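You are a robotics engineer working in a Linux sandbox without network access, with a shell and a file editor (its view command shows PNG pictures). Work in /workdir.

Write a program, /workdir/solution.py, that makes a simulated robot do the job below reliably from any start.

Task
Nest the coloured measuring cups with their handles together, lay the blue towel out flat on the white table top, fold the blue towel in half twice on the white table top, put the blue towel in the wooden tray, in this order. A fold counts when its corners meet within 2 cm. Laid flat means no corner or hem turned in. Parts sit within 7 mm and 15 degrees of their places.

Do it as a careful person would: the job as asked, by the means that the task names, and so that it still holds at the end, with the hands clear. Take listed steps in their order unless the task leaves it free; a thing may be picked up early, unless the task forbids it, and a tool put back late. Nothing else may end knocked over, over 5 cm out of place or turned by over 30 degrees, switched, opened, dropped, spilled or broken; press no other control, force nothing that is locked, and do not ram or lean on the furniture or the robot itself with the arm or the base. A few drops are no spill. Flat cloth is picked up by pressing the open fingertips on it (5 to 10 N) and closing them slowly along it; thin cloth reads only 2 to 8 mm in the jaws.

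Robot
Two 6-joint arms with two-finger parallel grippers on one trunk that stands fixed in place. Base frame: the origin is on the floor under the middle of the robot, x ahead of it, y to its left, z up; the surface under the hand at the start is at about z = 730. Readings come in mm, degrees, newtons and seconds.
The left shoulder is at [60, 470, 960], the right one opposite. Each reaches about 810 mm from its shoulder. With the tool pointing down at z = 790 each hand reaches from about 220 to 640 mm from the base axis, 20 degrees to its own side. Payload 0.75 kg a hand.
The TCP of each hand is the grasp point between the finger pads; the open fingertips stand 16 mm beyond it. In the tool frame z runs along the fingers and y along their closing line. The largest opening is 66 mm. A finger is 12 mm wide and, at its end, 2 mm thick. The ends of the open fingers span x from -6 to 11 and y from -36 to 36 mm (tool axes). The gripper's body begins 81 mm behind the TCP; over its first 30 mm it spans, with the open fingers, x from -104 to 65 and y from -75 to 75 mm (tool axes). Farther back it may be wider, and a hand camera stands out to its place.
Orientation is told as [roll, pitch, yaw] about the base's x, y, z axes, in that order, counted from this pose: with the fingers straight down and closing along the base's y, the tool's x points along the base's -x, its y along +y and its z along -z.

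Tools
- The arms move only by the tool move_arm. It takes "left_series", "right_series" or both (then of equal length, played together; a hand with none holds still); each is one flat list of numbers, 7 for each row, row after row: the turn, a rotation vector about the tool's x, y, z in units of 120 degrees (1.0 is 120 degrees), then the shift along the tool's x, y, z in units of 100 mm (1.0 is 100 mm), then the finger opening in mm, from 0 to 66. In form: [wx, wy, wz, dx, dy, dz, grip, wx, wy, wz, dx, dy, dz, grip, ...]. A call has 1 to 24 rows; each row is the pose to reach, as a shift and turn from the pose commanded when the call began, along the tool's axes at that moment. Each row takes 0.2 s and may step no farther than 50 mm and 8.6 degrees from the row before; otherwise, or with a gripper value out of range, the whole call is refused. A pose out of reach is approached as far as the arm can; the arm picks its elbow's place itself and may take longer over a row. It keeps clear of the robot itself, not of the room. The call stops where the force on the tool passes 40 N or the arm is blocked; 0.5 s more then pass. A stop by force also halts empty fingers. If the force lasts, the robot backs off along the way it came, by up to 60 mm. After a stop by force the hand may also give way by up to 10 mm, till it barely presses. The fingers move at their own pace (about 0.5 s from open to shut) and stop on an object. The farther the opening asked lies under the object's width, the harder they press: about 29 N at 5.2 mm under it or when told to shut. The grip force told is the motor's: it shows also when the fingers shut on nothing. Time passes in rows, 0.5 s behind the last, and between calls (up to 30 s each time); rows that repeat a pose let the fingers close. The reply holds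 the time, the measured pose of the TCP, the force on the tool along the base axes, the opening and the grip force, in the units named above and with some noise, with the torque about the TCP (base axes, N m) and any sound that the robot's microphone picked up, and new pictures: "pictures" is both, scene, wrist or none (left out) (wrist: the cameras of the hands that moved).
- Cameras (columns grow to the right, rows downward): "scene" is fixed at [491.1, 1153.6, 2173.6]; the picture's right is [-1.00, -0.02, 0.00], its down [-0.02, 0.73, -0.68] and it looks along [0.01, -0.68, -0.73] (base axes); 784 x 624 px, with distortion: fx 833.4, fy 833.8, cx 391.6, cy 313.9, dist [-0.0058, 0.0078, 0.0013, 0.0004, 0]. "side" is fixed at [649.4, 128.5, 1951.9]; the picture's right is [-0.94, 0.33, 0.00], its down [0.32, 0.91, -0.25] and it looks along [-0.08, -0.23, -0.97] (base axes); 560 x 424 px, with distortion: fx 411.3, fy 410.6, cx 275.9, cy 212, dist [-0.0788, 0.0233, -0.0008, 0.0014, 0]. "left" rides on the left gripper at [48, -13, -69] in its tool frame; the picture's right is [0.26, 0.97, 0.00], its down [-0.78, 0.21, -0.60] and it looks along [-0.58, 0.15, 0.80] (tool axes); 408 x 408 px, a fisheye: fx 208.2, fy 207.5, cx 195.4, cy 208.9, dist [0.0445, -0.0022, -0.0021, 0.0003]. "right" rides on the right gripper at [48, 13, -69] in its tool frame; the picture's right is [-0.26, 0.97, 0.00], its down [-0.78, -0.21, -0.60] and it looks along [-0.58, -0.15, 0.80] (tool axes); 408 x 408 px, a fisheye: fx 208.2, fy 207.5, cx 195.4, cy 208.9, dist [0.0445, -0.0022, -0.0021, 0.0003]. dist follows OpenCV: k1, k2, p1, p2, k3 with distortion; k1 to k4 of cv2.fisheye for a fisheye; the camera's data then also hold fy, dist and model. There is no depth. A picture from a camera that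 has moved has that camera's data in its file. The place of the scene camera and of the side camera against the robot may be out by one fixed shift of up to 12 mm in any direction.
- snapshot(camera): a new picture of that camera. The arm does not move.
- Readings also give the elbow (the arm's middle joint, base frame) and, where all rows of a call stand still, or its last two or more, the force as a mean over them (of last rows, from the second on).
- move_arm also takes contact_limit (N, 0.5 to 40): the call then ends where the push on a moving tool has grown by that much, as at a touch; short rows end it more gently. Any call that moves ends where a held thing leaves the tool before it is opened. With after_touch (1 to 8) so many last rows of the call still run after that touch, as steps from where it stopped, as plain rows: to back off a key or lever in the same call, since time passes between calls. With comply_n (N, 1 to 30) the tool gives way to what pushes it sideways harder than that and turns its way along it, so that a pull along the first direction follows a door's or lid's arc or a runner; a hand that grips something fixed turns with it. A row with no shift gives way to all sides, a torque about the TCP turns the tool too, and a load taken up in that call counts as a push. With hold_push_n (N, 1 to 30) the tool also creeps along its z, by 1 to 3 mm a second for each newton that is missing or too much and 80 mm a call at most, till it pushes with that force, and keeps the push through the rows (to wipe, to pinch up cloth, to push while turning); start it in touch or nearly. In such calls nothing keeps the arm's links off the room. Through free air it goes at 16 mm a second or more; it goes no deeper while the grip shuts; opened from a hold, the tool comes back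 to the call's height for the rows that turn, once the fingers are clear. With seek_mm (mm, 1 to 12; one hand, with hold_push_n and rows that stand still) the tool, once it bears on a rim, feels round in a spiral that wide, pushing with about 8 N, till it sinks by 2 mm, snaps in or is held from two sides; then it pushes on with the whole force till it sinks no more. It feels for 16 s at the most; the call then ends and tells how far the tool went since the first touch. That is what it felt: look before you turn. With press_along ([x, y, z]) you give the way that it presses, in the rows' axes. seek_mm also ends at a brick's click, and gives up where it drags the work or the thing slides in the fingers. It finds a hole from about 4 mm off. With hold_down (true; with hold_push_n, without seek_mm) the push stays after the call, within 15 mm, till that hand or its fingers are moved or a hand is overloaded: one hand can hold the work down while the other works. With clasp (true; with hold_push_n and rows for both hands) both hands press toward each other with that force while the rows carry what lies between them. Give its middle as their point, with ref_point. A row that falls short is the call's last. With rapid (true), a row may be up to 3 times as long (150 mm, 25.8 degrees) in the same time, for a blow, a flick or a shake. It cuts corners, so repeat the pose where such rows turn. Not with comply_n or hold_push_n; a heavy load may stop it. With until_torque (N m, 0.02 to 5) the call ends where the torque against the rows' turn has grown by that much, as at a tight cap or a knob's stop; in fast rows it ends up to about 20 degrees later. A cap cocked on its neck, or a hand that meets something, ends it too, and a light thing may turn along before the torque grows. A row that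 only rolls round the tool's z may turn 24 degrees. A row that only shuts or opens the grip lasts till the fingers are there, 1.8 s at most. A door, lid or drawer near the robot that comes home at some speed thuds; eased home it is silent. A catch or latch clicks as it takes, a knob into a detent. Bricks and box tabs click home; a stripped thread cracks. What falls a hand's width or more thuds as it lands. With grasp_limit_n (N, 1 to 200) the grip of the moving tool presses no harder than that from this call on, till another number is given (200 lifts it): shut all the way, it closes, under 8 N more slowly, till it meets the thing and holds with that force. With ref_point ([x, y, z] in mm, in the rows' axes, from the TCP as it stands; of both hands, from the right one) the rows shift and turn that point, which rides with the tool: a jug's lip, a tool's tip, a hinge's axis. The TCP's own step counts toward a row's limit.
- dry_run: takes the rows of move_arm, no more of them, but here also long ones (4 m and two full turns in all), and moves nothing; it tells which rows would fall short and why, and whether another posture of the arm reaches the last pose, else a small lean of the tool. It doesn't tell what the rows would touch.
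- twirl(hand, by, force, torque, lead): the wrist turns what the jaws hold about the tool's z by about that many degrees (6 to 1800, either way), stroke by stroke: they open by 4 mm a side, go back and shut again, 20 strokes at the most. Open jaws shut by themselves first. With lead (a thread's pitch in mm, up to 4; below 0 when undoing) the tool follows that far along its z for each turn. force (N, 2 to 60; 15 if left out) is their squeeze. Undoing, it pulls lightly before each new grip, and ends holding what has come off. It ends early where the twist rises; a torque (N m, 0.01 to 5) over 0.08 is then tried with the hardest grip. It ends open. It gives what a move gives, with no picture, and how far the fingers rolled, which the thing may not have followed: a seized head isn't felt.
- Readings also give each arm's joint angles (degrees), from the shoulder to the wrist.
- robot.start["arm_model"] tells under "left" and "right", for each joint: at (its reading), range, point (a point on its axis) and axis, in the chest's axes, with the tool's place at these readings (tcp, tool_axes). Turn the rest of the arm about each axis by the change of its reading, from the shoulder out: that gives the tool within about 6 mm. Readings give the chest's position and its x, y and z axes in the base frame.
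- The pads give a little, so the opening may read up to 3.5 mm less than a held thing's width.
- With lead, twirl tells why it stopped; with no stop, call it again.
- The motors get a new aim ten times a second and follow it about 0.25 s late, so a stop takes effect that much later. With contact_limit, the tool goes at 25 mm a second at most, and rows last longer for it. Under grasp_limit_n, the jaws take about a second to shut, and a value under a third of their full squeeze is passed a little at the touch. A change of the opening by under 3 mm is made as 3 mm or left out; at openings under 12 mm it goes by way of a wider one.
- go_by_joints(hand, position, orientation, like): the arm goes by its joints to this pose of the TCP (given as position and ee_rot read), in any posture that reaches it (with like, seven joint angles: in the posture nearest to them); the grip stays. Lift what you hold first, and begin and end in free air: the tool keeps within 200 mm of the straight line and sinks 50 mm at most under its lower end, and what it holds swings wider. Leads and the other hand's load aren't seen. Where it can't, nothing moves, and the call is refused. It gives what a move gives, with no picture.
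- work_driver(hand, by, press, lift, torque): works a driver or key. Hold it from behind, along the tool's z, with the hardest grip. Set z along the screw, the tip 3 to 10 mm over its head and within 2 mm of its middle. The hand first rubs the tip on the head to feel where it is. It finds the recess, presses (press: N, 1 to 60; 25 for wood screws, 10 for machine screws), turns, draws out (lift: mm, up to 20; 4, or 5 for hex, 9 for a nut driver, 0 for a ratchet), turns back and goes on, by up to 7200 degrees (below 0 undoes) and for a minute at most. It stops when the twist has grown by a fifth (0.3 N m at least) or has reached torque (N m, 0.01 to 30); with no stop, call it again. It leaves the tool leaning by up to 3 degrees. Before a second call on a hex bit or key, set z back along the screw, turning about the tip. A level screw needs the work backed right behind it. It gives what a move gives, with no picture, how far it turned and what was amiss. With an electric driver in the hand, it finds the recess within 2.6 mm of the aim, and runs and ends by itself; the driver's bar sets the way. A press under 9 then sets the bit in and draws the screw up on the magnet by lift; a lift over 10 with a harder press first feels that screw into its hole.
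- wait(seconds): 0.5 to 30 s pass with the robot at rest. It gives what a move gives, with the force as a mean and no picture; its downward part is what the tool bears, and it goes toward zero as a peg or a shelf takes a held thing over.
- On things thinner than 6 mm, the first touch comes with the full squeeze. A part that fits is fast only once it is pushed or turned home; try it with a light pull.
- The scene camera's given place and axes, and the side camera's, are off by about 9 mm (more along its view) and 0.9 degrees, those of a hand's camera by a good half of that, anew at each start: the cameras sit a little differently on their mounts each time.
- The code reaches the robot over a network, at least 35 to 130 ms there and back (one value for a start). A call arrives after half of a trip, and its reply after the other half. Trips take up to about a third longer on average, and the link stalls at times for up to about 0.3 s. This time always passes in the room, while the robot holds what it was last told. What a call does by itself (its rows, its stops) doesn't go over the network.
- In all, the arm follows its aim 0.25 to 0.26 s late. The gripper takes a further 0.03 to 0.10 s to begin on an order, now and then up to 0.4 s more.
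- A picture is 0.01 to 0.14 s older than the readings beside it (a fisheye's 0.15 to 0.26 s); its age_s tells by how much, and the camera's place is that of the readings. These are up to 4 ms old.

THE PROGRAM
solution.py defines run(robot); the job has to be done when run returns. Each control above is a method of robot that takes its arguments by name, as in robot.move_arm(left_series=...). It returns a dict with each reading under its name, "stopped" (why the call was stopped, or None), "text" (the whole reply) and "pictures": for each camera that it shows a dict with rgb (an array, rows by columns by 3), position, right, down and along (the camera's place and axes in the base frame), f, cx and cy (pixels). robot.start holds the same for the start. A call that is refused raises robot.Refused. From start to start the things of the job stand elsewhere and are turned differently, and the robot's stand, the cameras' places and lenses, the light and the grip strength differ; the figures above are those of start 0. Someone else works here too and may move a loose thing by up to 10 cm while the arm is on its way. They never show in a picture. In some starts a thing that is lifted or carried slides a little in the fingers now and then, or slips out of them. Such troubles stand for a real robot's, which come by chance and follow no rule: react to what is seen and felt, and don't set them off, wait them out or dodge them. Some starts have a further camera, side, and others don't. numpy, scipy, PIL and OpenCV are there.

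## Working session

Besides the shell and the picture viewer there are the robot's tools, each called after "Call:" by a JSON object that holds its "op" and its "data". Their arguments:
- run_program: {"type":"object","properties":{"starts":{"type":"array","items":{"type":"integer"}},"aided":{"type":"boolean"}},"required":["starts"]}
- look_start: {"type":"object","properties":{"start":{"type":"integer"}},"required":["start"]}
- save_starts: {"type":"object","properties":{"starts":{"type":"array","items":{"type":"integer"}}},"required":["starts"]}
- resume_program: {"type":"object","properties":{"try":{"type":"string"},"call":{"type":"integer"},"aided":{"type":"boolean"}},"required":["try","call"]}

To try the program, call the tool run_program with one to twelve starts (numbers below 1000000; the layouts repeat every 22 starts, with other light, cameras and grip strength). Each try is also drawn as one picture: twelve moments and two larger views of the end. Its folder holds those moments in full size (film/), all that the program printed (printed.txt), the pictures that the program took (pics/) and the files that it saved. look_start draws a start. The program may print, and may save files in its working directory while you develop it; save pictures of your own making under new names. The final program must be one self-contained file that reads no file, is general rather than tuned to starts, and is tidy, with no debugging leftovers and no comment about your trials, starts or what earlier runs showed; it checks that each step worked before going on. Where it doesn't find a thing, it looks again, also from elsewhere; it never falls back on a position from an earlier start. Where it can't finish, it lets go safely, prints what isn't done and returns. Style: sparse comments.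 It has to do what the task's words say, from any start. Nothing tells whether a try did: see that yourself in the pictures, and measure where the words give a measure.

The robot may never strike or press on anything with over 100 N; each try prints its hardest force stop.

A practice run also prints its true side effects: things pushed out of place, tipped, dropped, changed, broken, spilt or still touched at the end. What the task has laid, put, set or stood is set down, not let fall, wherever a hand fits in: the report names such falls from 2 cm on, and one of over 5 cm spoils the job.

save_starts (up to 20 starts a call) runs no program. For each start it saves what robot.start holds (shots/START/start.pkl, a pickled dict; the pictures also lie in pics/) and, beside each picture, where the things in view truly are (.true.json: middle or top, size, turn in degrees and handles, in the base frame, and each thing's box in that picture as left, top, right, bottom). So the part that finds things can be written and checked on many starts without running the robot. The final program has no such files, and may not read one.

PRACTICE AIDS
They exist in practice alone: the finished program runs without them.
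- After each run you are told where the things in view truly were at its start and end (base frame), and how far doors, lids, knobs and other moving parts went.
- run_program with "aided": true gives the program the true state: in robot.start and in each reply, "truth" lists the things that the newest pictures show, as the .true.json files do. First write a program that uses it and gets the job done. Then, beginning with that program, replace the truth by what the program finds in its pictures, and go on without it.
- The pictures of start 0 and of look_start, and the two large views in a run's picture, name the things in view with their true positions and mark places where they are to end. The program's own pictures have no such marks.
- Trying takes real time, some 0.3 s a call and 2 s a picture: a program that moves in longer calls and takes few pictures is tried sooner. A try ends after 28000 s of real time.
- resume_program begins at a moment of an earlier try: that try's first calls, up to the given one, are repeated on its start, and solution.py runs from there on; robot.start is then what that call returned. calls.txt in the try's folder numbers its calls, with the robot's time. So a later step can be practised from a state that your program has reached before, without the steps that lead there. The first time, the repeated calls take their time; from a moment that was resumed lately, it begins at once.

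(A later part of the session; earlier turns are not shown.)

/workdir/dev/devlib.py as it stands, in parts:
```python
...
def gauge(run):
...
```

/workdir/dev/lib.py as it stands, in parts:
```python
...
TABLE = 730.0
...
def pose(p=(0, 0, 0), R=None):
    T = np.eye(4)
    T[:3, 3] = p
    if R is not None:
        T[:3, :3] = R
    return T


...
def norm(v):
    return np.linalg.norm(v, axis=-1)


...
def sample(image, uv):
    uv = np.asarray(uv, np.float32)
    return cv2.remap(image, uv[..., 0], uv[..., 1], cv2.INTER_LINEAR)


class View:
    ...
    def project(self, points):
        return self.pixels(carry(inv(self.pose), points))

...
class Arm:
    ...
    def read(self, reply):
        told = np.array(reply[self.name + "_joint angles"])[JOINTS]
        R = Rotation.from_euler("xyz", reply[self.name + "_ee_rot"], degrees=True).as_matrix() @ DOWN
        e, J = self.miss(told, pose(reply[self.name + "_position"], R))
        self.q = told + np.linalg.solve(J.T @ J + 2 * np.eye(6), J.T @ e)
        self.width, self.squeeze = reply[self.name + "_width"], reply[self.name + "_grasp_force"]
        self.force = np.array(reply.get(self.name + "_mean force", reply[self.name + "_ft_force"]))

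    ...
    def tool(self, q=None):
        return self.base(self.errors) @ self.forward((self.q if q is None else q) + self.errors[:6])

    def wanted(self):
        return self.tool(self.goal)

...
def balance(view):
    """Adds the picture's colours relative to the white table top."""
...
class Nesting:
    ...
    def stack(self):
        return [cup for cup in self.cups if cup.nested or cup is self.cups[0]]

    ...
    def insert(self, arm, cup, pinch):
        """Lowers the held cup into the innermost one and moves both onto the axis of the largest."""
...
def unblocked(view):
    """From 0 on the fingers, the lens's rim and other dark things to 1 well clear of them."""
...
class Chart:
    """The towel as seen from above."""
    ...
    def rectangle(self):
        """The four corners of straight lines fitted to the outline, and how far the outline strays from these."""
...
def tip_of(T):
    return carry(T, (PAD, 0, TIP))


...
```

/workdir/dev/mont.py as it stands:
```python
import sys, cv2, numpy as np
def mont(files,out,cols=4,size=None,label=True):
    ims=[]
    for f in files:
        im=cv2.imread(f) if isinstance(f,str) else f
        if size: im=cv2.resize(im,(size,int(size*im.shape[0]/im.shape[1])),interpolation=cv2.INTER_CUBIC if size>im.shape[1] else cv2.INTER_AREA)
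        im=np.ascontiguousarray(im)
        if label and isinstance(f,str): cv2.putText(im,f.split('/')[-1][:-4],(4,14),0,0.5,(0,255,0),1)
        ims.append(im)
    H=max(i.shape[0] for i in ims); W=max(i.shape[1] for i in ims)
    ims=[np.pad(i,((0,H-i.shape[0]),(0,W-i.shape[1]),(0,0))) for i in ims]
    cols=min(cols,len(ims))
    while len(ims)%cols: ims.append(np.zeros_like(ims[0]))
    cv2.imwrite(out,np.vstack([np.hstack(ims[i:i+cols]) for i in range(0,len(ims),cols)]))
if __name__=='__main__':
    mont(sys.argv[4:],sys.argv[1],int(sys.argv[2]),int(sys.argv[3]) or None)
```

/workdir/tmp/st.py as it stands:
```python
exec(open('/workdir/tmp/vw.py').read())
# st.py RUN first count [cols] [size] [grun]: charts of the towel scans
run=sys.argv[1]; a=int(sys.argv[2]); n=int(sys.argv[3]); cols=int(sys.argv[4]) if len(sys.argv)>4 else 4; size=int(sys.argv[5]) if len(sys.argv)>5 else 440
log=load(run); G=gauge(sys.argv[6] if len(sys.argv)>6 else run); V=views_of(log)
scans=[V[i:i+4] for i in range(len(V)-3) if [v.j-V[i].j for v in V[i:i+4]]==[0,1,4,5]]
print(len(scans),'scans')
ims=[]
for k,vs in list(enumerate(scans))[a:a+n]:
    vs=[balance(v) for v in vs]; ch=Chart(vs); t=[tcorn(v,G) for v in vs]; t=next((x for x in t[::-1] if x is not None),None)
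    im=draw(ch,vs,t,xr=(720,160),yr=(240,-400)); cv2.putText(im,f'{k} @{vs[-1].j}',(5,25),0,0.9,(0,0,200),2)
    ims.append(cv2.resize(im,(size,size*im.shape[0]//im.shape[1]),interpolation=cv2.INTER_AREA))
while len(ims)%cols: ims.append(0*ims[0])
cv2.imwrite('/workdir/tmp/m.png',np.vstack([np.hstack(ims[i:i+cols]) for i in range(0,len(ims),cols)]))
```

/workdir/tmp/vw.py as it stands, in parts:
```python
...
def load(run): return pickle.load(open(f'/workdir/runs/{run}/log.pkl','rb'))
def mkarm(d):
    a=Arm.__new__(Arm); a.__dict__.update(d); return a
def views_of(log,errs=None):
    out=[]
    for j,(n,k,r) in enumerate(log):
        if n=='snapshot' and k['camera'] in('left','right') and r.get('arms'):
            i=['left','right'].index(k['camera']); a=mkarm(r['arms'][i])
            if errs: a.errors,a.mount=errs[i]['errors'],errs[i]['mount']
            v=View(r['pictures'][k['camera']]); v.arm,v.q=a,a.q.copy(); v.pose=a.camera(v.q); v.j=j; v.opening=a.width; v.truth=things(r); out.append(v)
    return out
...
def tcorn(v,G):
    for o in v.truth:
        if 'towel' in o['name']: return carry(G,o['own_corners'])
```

View /workdir/tmp/m.png

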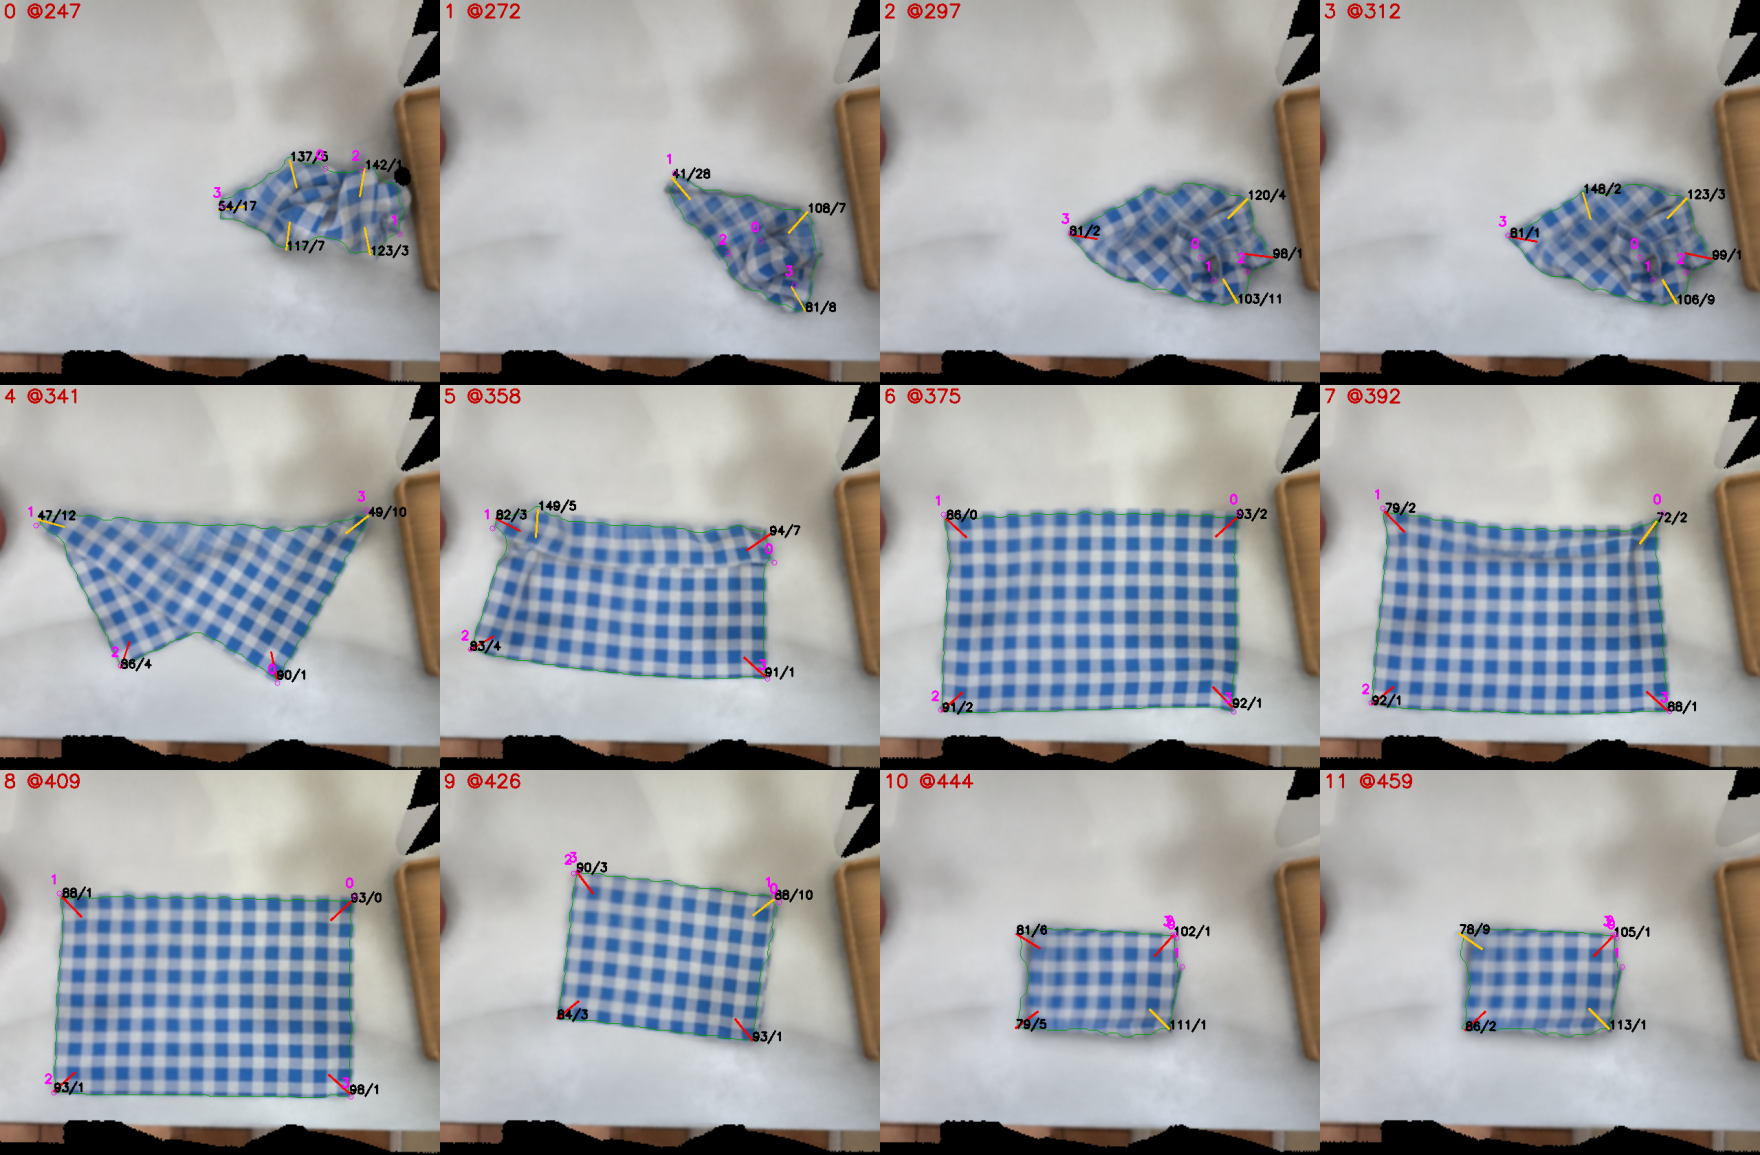

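```bash
cd /workdir && python3 tmp/st.py 044_start2 1 15 5 360 && cp tmp/m.png tmp/m2.png && python3 tmp/st.py 044_start3 1 15 5 360
```

```text
24 scans
24 scans
```

View /workdir/tmp/m2.png

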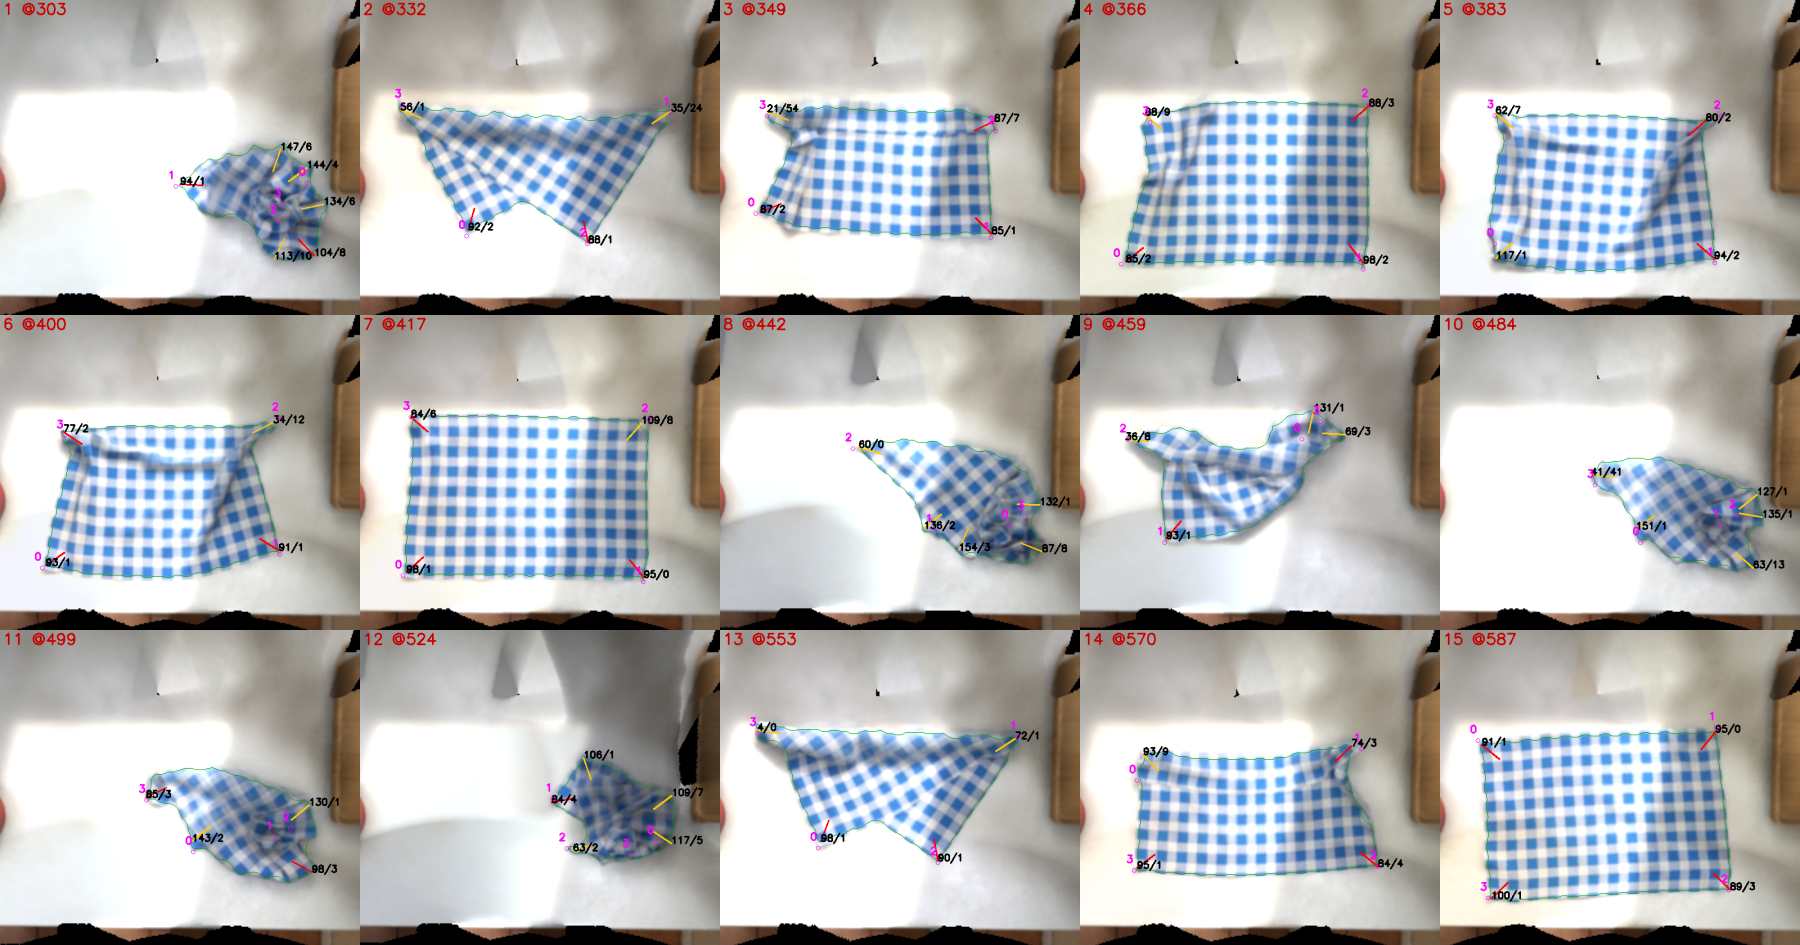

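View /workdir/tmp/m.png

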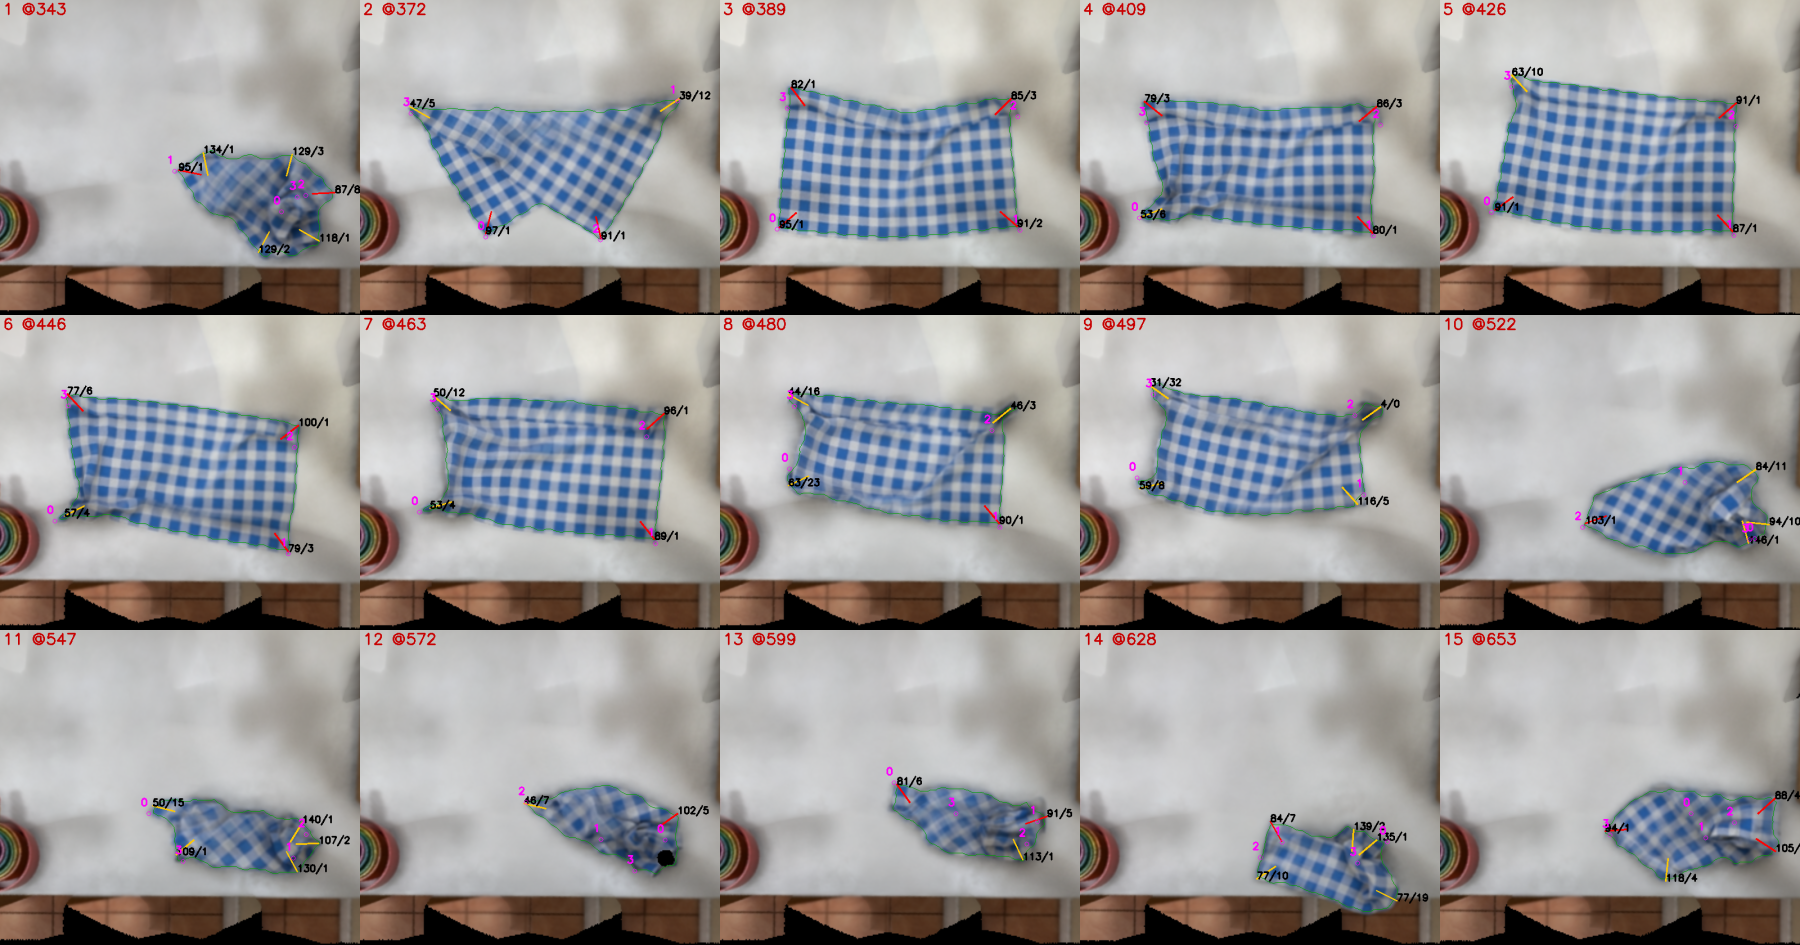

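```bash
cd /workdir && cat tmp/lg.py; python3 tmp/lg.py 044_start3 389 402 | cut -c1-260; sed -n '/NESTED/,$p' runs/044_start3/printed.txt | grep -n -E "STOP|move stopped" | cut -c1-120 | head -20
```

```text
import pickle,sys
L=pickle.load(open(f'/workdir/runs/{sys.argv[1]}/log.pkl','rb'))
for i,(n,k,r) in list(enumerate(L))[int(sys.argv[2]):int(sys.argv[3])]:
    if 'left_width' in r: print(i,n,len(k.get('left_series',k.get('right_series',[])))//7,r['t'],*[f"| {h[0]} {r[h+'_position']} w {r[h+'_width']} g {r[h+'_grasp_force']} f {r[h+'_ft_force']}" for h in ('left','right')],r.get('stopped') or '')
390 move_arm 6 584.0 | l [336.5, 113.9, 816.0] w 49.7 g 0.1 f [5.0, -7.0, -2.5] | r [344.4, -255.2, 822.0] w 50.0 g 0.1 f [5.1, 2.7, -2.5] 
391 move_arm 8 586.2 | l [335.0, 114.2, 745.4] w 49.7 g 0.6 f [-2.8, 4.4, 10.5] | r [345.9, -250.9, 747.8] w 50.0 g 0.0 f [-2.6, -2.3, 2.9] 
392 move_arm 13 589.4 | l [349.9, 98.5, 745.2] w 2.5 g 13.1 f [-6.9, 7.4, 16.6] | r [357.0, -237.9, 746.5] w 0.7 g 3.9 f [-4.6, -5.3, 12.5] 
393 move_arm 4 591.1 | l [350.8, 97.7, 792.3] w 2.5 g 12.8 f [-2.6, 3.5, -0.3] | r [356.8, -236.5, 799.3] w 0.0 g 0.0 f [-0.4, -0.6, -0.1] stopped in row 4 (right hand): the held thing left the tool; the commanded pose is now the measured one
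394 go_by_joints 0 591.9 | l [351.1, 97.8, 792.4] w 2.5 g 13.3 f [0.3, 0.6, 0.1] | r [356.8, -236.5, 799.2] w 0.0 g 0.1 f [-0.1, 0.1, -0.4] 
395 go_by_joints 0 592.7 | l [351.2, 97.8, 792.4] w 2.5 g 13.7 f [0.6, -0.4, -1.8] | r [356.4, -236.8, 799.3] w 0.0 g 0.0 f [1.0, 0.5, -0.8] 
396 move_arm 1 593.8 | l [351.2, 97.7, 792.5] w 2.5 g 13.3 f [0.6, -1.2, 0.0] | r [356.6, -237.0, 799.4] w 50.4 g 0.1 f [0.1, -0.7, -0.4] 
397 move_arm 4 595.2 | l [351.2, 97.6, 792.7] w 2.5 g 13.3 f [-1.3, 0.1, -1.6] | r [356.7, -238.7, 898.9] w 50.4 g 0.1 f [-0.9, -0.2, -3.6] 
398 move_arm 4 596.6 | l [351.3, 97.4, 792.8] w 2.5 g 13.2 f [0.1, 0.7, -0.4] | r [303.4, -327.0, 999.1] w 50.4 g 0.0 f [3.9, 2.9, 0.9] 
399 move_arm 5 598.2 | l [349.8, 97.7, 762.7] w 2.5 g 13.5 f [1.4, -1.1, 2.6] | r [303.0, -328.6, 999.2] w 50.4 g 0.0 f [3.7, 2.5, -0.6] 
400 move_arm 1 599.3 | l [349.3, 97.6, 761.8] w 49.7 g 0.1 f [-0.1, 0.5, 2.2] | r [302.8, -328.8, 999.1] w 50.4 g 0.0 f [4.4, 2.5, -0.2] 
401 move_arm 5 601.1 | l [348.8, 94.9, 871.1] w 49.7 g 0.0 f [-0.2, -0.4, -3.4] | r [302.6, -329.0, 999.1] w 50.4 g 0.1 f [3.2, 2.5, -0.3] 
6:STOP stopped in row 12 (right hand): the held thing left the tool
28:STOP stopped in row 4 (right hand): the held thing left the tool;
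29:move stopped: stopped in row 4 (right hand): the held thing left the tool; the commanded pose is now the measured one
44:STOP stopped in row 4 (right hand): the held thing left the tool;
45:move stopped: stopped in row 4 (right hand): the held thing left the tool; the commanded pose is now the measured one
91:STOP stopped in row 12 (right hand): the held thing left the tool
96:STOP stopped in row 12 (right hand): the held thing left the tool
```

```bash
cd /workdir && cat > tmp/pin.py <<'E'
exec(open('/workdir/tmp/vw.py').read())
for run in sys.argv[1:]:
    log=load(run); print(run); last=None
    for j,(n,k,r) in enumerate(log):
        if n!='move_arm' or not r.get('arms'): continue
        for i,h in enumerate(('left','right')):
            s=k.get(h+'_series')
            if s is None: continue
            g=np.array(s)[6::7]
            if g[0]>=49 and g[-1]==0 and len(g)>=10:
                A=mkarm(r['arms'][i]); p=log[j-1][2]; A.read(p); T0=A.tool(); f0=A.force; A.read(r); T1=A.tool(); f1=A.force
                nx=next(x for x in log[j+1:] if x[0]=='move_arm')[2]
                W=A.wanted(); 
                line=f"{j} {h[0]} tip {tip_of(W).round()} lean {math.degrees(math.acos(-W[2,2])):.0f} z0 {tip_of(T0)[2]-TABLE:.1f} f0 {f0[2]:.0f} z1 {tip_of(T1)[2]-TABLE:.1f} f1 {f1[2]:.0f} roll {math.degrees(math.asin(T1[2,1])):.1f} dxy {(tip_of(T1)-tip_of(W))[:2]} w {r[h+'_width']} g {r[h+'_grasp_force']} -> {nx[h+'_width']} {'STOP' if r['stopped'] else ''}"
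                if nx[h+'_width']<0.8: 
                    if last is None or norm(last-tip_of(W))>3: print('  MISS',line)
                    last=tip_of(W)
                elif '-v' in __import__('os').environ.get('V','') : print('      ',line)
E
V=-v python3 tmp/pin.py 044_start3 | cut -c1-170 | head -30; python3 tmp/pin.py 044_start{0,1,2,4,6,17} | cut -c1-170
```

```text
044_start3
       320 r tip [ 431. -180.  732.] lean 0 z0 3.8 f0 6 z1 5.0 f1 6 roll 0.3 dxy [1.8 1.3] w 7.6 g 0.0 -> 3.6 STOP
       347 r tip [ 411. -111.  732.] lean 0 z0 3.6 f0 2 z1 2.5 f1 7 roll 0.2 dxy [0.6 0.5] w 2.5 g 32.8 -> 2.5 
       359 l tip [368. -17. 733.] lean 10 z0 3.4 f0 8 z1 3.3 f1 10 roll -0.1 dxy [ 0.  -2.3] w 2.5 g 21.2 -> 2.5 
       375 l tip [501.  99. 732.] lean 0 z0 2.2 f0 8 z1 2.7 f1 7 roll -0.1 dxy [ 0.3 -2. ] w 3.2 g 8.2 -> 2.5 
       375 r tip [ 350. -176.  732.] lean 0 z0 3.0 f0 5 z1 2.7 f1 12 roll -0.2 dxy [-1.6  1.7] w 2.9 g 10.3 -> 2.9 
       392 l tip [351.  94. 732.] lean 0 z0 2.3 f0 10 z1 2.2 f1 17 roll -0.2 dxy [-2.8 -1.6] w 2.5 g 13.1 -> 2.5 
  MISS 392 r tip [ 354. -247.  732.] lean 0 z0 3.7 f0 3 z1 2.4 f1 12 roll 0.0 dxy [ 0.6 -0.6] w 0.7 g 3.9 -> 0.0 
       412 l tip [506.  85. 733.] lean 10 z0 3.9 f0 3 z1 3.3 f1 12 roll 0.0 dxy [5.9 5.5] w 2.9 g 12.0 -> 2.9 
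       412 r tip [ 496. -245.  732.] lean 0 z0 4.8 f0 4 z1 4.9 f1 5 roll -0.4 dxy [ 4.6 -2.8] w 2.9 g 6.6 -> 2.9 
       429 l tip [378.  99. 732.] lean 0 z0 2.7 f0 3 z1 2.3 f1 11 roll -0.1 dxy [-2.1 -0.2] w 2.5 g 22.8 -> 2.5 
  MISS 429 r tip [ 349. -242.  732.] lean 0 z0 4.2 f0 2 z1 2.7 f1 12 roll 0.2 dxy [-0.2  0. ] w 0.7 g 3.1 -> 0.0 
       449 l tip [540.  84. 735.] lean 28 z0 5.4 f0 3 z1 4.9 f1 7 roll -0.1 dxy [4.  5.9] w 3.6 g 13.9 -> 3.6 
       449 r tip [ 491. -246.  732.] lean 0 z0 5.9 f0 8 z1 8.3 f1 6 roll -0.7 dxy [ 4.8 -1.9] w 2.9 g 32.9 -> 2.9 
       466 l tip [534.  61. 735.] lean 35 z0 6.3 f0 4 z1 5.8 f1 10 roll -0.0 dxy [4.1 3.6] w 4.0 g 11.0 -> 3.6 
       466 r tip [ 507. -258.  732.] lean 0 z0 3.4 f0 3 z1 3.0 f1 5 roll -0.1 dxy [ 1.7 -1.7] w 3.2 g 11.2 -> 3.2 
       483 l tip [546.  59. 735.] lean 28 z0 6.3 f0 4 z1 5.8 f1 12 roll 0.3 dxy [5.1 2.3] w 3.2 g 32.6 -> 3.2 
       483 r tip [ 514. -226.  732.] lean 0 z0 3.0 f0 4 z1 2.6 f1 3 roll 0.0 dxy [ 1.8 -3.5] w 3.2 g 9.2 -> 3.2 
       501 r tip [423.  89. 735.] lean 35 z0 5.7 f0 4 z1 5.6 f1 7 roll -0.2 dxy [ 0.8 -0.4] w 2.2 g 32.6 -> 2.2 
       526 r tip [361. -50. 732.] lean 0 z0 3.2 f0 4 z1 2.6 f1 7 roll 0.1 dxy [1.  0.2] w 2.5 g 33.4 -> 2.5 
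       551 r tip [393. -88. 732.] lean 0 z0 3.6 f0 5 z1 4.6 f1 7 roll -0.0 dxy [2.5 1.2] w 5.8 g 25.1 -> 2.9 
       576 r tip [ 399. -108.  732.] lean 0 z0 3.1 f0 3 z1 3.0 f1 4 roll -0.2 dxy [0.4 1.5] w 2.9 g 25.4 -> 2.9 STOP
       604 r tip [418. -94. 732.] lean 0 z0 3.9 f0 3 z1 3.4 f1 7 roll -0.1 dxy [ 1.3 -0.6] w 4.7 g 0.8 -> 2.9 STOP
       632 r tip [294. -98. 732.] lean 0 z0 4.4 f0 6 z1 4.6 f1 6 roll 0.2 dxy [0.5 0.7] w 2.5 g 33.1 -> 2.5 
  MISS 657 r tip [366. -87. 732.] lean 0 z0 2.9 f0 5 z1 2.7 f1 5 roll 0.1 dxy [ 0.7 -0.8] w 0.0 g 25.6 -> 0.0 
       672 r tip [358. -86. 732.] lean 0 z0 2.8 f0 6 z1 2.6 f1 7 roll -0.1 dxy [0.2 0.2] w 2.9 g 5.9 -> 2.9 
       696 l tip [286. -38. 732.] lean 0 z0 4.4 f0 9 z1 3.1 f1 16 roll -0.8 dxy [-1.6 -4.8] w 1.4 g 32.3 -> 1.4 
       696 r tip [ 409. -327.  732.] lean 0 z0 4.5 f0 2 z1 3.4 f1 5 roll -0.2 dxy [2.2 0.8] w 2.2 g 33.0 -> 2.2 
       713 l tip [538.  57. 735.] lean 28 z0 6.2 f0 10 z1 6.1 f1 19 roll -0.2 dxy [4.3 2.2] w 3.6 g 10.0 -> 3.2 
       713 r tip [ 509. -242.  732.] lean 0 z0 4.0 f0 4 z1 3.8 f1 4 roll -0.3 dxy [ 2.9 -3.2] w 2.9 g 32.9 -> 2.9 
044_start0
  MISS 328 r tip [ 353. -221.  732.] lean 0 z0 5.1 f0 2 z1 3.7 f1 2 roll 0.0 dxy [1.5 0.4] w 0.0 g 21.4 -> 0.0 
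  MISS 534 r tip [ 351. -229.  732.] lean 0 z0 4.5 f0 2 z1 4.0 f1 7 roll 0.5 dxy [ 2.9 -0. ] w 0.3 g 28.6 -> 0.3 
  MISS 648 r tip [ 361. -383.  732.] lean 0 z0 5.5 f0 5 z1 4.6 f1 16 roll -0.3 dxy [ 2.5 -1.7] w 0.0 g 3.5 -> 0.0 
044_start1
  MISS 412 l tip [298. 100. 732.] lean 0 z0 3.4 f0 2 z1 2.7 f1 13 roll 0.0 dxy [-1.  -0.6] w 0.0 g 6.1 -> 0.0 
  MISS 465 r tip [299.  84. 734.] lean 20 z0 4.7 f0 5 z1 4.7 f1 6 roll -0.0 dxy [-1.5 -0. ] w 1.2 g 1.9 -> 0.6 
044_start2
  MISS 488 r tip [433. -69. 732.] lean 0 z0 4.5 f0 4 z1 4.0 f1 7 roll -0.2 dxy [-1.1  0.6] w 0.0 g 25.1 -> 0.0 
  MISS 624 l tip [278. 114. 732.] lean 0 z0 4.2 f0 2 z1 2.1 f1 10 roll 0.1 dxy [-2.4  0.5] w 0.0 g 25.7 -> 0.0 
044_start4
  MISS 301 r tip [373. -69. 732.] lean 0 z0 2.1 f0 6 z1 2.5 f1 4 roll 0.0 dxy [-0.6 -0.4] w 0.0 g 25.9 -> 0.0 
  MISS 448 r tip [366.  16. 732.] lean 0 z0 15.1 f0 2 z1 11.1 f1 1 roll 1.2 dxy [2.4 2.9] w 0.0 g 25.3 -> 0.0 
  MISS 563 r tip [ 345. -205.  732.] lean 0 z0 10.9 f0 3 z1 10.3 f1 2 roll 1.4 dxy [4.6 2.4] w 0.0 g 25.7 -> 0.0 
044_start6
  MISS 643 r tip [ 395. -164.  732.] lean 0 z0 5.4 f0 3 z1 4.0 f1 1 roll -0.1 dxy [-1.1 -1.5] w 0.0 g 26.1 -> 0.0 
044_start17
```

```bash
cd /workdir && for s in 0 1 2 3 4 17; do echo "=== $s"; sed -n '/NESTED/,$p' runs/044_start$s/printed.txt | grep -v -E "^   hem" | awk '/lay final|^   fold|stowed|scooped/{p=1} p{print} /^state/{p=0}' | cut -c1-210; done
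```

```text
=== 0
   lay final [440. -80. 730.] -4 346 dict_values([-59.40860780477283, 47.078335581323586])
   box [418.2 287.7 426.1 282. ] 12.2 [0.88, 0.92, 0.94, 0.94]
state None 0.97 624.8 390 open 0.98 top 747.0 sides (431, 289, 427, 265) diag (520, 501) [[603, 131, 731], [569, -299, 731], [281, -277, 736], [338, 146, 733]]
   lay final [440. -80. 730.] -4 347 dict_values([-57.18857256174025, 45.85276071840275])
   box [430.2 286.  424.1 285.5] 5.9 [0.93, 0.91, 0.94, 0.94]
state 0 0.98 691.1 424 open 1.0 top 741.0 sides (412, 275, 434, 287) diag (525, 489) [[602, 132, 731], [553, -277, 731], [278, -281, 735], [316, 151, 731]]
   fold [431.2 -74.7 730. ] 177 248 dict_values([27, 29])
   shut [(2.3, 29.0), (2.3, 29.1)]
   box [286.7 206.9 288.9 208.2] 4.3 [0.89, 0.94, 0.94, 0.94]
   box [286.7 206.9 288.9 208.2] 4.3 [0.89, 0.94, 0.94, 0.94]
state 1 0.48 733.7 441 open 0.51 top 743.0 sides (31, 278, 2, 294) diag (296, 277) [[538, -256, 731], [516, -234, 734], [575, 38, 731], [576, 36, 732]]
   fold [448.1 -90.4 730. ] 172 170 dict_values([36, 20])
   shut [(7.5, 26.9), (11.2, 29.5)]
the crease did not come up between the fingers
   box [270.1 209.3 277.4 209.6] 8.6 [0.89, 0.92, 0.93, 0.93]
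   box [270.1 209.3 277.4 209.6] 8.6 [0.89, 0.92, 0.93, 0.93]
state None 0.47 787.2 455 open 0.49 top 749.0 sides (29, 265, 11, 275) diag (286, 254) [[534, -251, 732], [518, -227, 735], [572, 32, 731], [573, 21, 731]]
=== 1
   lay final [390. -45. 730.] 0 354 dict_values([-42.46945851754178, -283.77236170738246])
   box [402.4 259.4 313.8 285.3] 16.1 [0.93, 0.87, 0.54, 0.93]
state None 0.76 609.2 375 open 0.79 top 760.0 sides (422, 170, 302, 273) diag (357, 456) [[228, 153, 741], [257, -268, 731], [391, -164, 731], [499, 118, 731]]
=== 2
   lay final [390. -55. 730.] 0 347 dict_values([-62.86360451205451, 49.82998601703713])
   box [427.9 280.9 379.4 286. ] 17.4 [0.77, 0.91, 0.94, 0.86]
state None 0.91 556.2 366 open 0.93 top 760.0 sides (430, 293, 392, 256) diag (524, 461) [[254, 168, 736], [250, -262, 732], [543, -269, 737], [506, 121, 731]]
   lay final [390. -55. 730.] 0 346 dict_values([-58.38152030798598, 54.21147540383859])
   box [428.7 278.2 414.5 283.2] 12.0 [0.92, 0.93, 0.94, 0.91]
state None 0.95 649.2 417 open 0.97 top 743.0 sides (428, 289, 424, 282) diag (519, 507) [[260, 166, 741], [254, -262, 731], [543, -269, 738], [542, 155, 731]]
   lay final [390. -55. 730.] 0 347 dict_values([-53.22187635496378, 50.17964375947082])
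   box [429.3 281.  415.4 283.3] 6.3 [0.94, 0.93, 0.94, 0.92]
state None 0.96 986.3 587 open 0.98 top 742.0 sides (425, 290, 428, 281) diag (519, 507) [[527, 178, 731], [555, -246, 731], [266, -271, 731], [247, 156, 741]]
   lay final [390. -55. 730.] 0 347 dict_values([-52.36589661405139, 48.092068537043616])
   box [436.3 284.1 391.7 284. ] 30.8 [0.94, 0.93, 0.79, 0.87]
state None 0.93 1047.7 621 open 0.95 top 755.0 sides (413, 224, 428, 281) diag (521, 455) [[526, 176, 731], [477, -234, 731], [256, -270, 731], [246, 158, 743]]
=== 3
=== 4
   lay final [390. -55. 730.] 0 347 dict_values([-56.2423111948799, 52.724721510767125])
   box [425.7 279.1 417.2 287.8] 7.1 [0.92, 0.91, 0.94, 0.94]
state None 0.96 586.7 375 open 0.97 top 742.0 sides (430, 284, 426, 289) diag (520, 510) [[533, -275, 738], [522, 155, 731], [238, 153, 736], [244, -273, 731]]
   lay final [390. -55. 730.] 0 348 dict_values([-49.94147791000649, 48.879238857916164])
   box [430.8 286.4 419.2 287.2] 3.4 [0.93, 0.91, 0.95, 0.95]
state 0 0.98 647.6 409 open 0.99 top 739.0 sides (430, 290, 432, 291) diag (523, 516) [[535, -269, 735], [530, 161, 731], [240, 163, 737], [244, -269, 731]]
   fold [390.4 -56.8 730. ] 178 249 dict_values([20, 22])
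   shut [(3.1, 4.3), (3.4, 3.4)]
   box [282.5 212.5 295.3 214.2] 6.6 [0.92, 0.94, 0.92, 0.94]
   box [282.5 212.5 295.3 214.2] 6.6 [0.92, 0.94, 0.92, 0.94]
state 1 0.5 687.9 426 open 0.51 top 747.0 sides (12, 293, 10, 296) diag (302, 287) [[526, -246, 734], [535, -238, 734], [562, 54, 737], [565, 47, 731]]
   fold [448.9 -88.4 730. ] 171 175 dict_values([36, 20])
STOP stopped in row 15 (left hand): the held thing left the tool;
STOP stopped (right hand): the held thing left the tool; the comm
STOP stopped (left hand): the held thing left the tool; the comma
   shut [(2.9, 33.4), (3.9, 33.2)]
   box [219.2 146.5 227.7 146.5] 10.8 [0.92, 0.91, 0.91, 0.92]
   box [219.2 146.5 227.7 146.5] 10.8 [0.92, 0.91, 0.91, 0.92]
state None 0.26 722.8 444 open 0.27 top 763.0 sides (43, 48, 5, 7) diag (6, 48) [[473, -185, 733], [431, -194, 735], [478, -183, 736], [477, -179, 734]]
=== 17
```

```bash
cd /workdir && cat > tmp/cz.py <<'E'
exec(open('/workdir/tmp/vw.py').read())
# cz.py RUN:call ... : zoomed corners of scans
rows=[]
for arg in sys.argv[1:]:
    run,call=arg.split(':'); log=load(run); G=gauge(run); V=[v for v in views_of(log) if int(call)-5<=v.j<=int(call)]
    vs=[balance(v) for v in V]; ch=Chart(vs); t=next(x for x in [tcorn(v,G) for v in vs][::-1] if x is not None)
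    box,stray=ch.rectangle(); box=np.roll(box,-(box[:,1]-box[:,0]).argmax(),0); row=[]
    for b in box[[3,2,0,1]]:
        v=min(vs,key=lambda v:norm(v.pose[:3,3]-b)+1000*(sample(unblocked(v),v.project(b[None,None]))[0,0]<0.9))
        g=np.arange(55,-55,-0.33); P=np.stack([*np.meshgrid(b[0]+g,b[1]+g,indexing='ij'),np.full((len(g),)*2,TABLE+1)],-1)
        im=np.ascontiguousarray(np.uint8((sample(v.image,v.project(P))[...,::-1]*200).clip(0,255)))
        px=lambda p:(int((b[1]+55-p[1])/0.33),int((b[0]+55-p[0])/0.33))
        cv2.polylines(im,[np.array([px(p) for p in ch.outline])],True,(0,160,0),1)
        for p in t: cv2.circle(im,px(p),4,(255,0,255),1)
        cv2.circle(im,px(b),3,(0,0,255),-1); cv2.putText(im,f'{arg[4:]} {norm(ch.outline-b).min():.1f}',(4,16),0,0.55,(0,0,0),2)
        row.append(im)
    rows.append(np.hstack(row))
cv2.imwrite('/workdir/tmp/m.png',np.vstack(rows))
E
python3 tmp/cz.py 044_start0:424 044_start4:375 044_start2:587 044_start2:417
```

```text
(no output)
```

View /workdir/tmp/m.png

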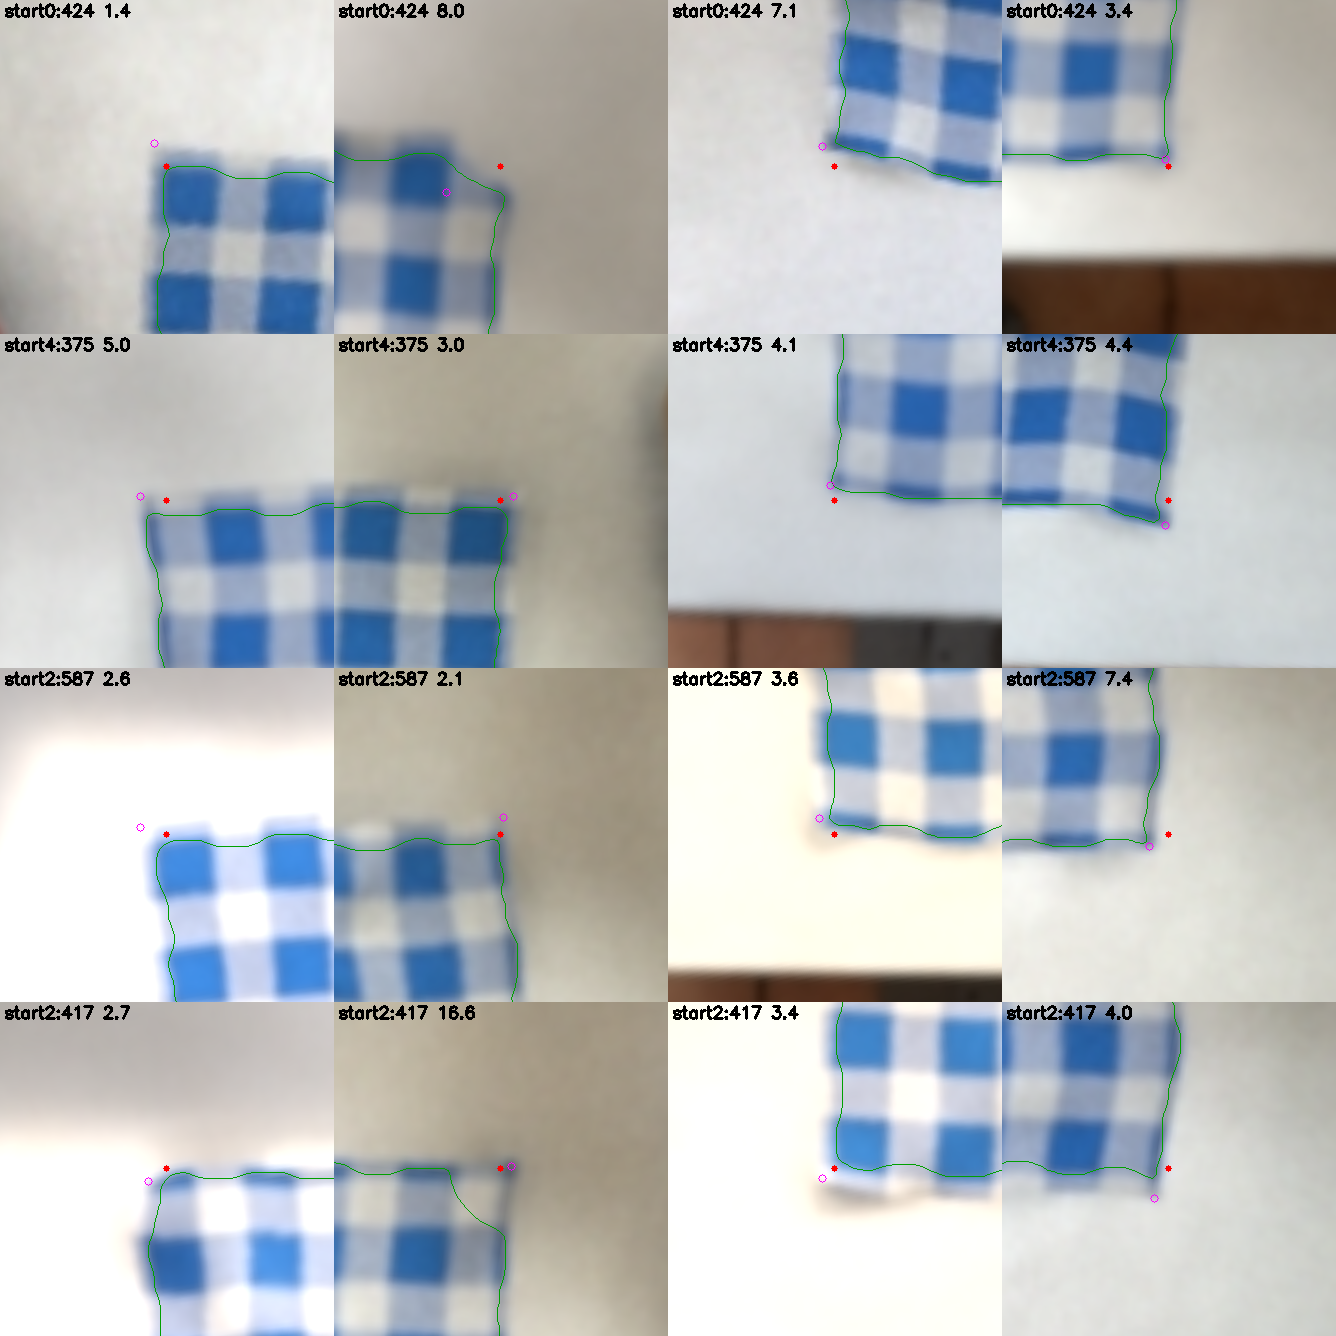

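```bash
cd /workdir && ls runs/044_start1/film runs/044_start1/pics | head -30; python3 - <<'E'
import cv2,glob,numpy as np,sys
sys.path.insert(0,'dev')
from mont import mont
fs=[f for s in (1,3) for f in sorted(glob.glob(f'runs/044_start{s}/film/*.png'))[3:12]]
print(cv2.imread(fs[0]).shape)
mont(fs,'tmp/m.png',6,300)
E
```

```text
runs/044_start1/film:
00_0s.png
01_50s.png
02_98s.png
03_158s.png
04_223s.png
05_341s.png
06_479s.png
07_697s.png
08_817s.png
09_1013s.png
10_1186s.png
11_1457s.png

runs/044_start1/pics:
000_left.json
000_left.png
000_right.json
000_right.png
000_scene.json
000_scene.png
000_side.json
000_side.png
006_right.json
006_right.png
009_right.json
009_right.png
013_right.json
013_right.png
016_right.json
(400, 640, 3)
```

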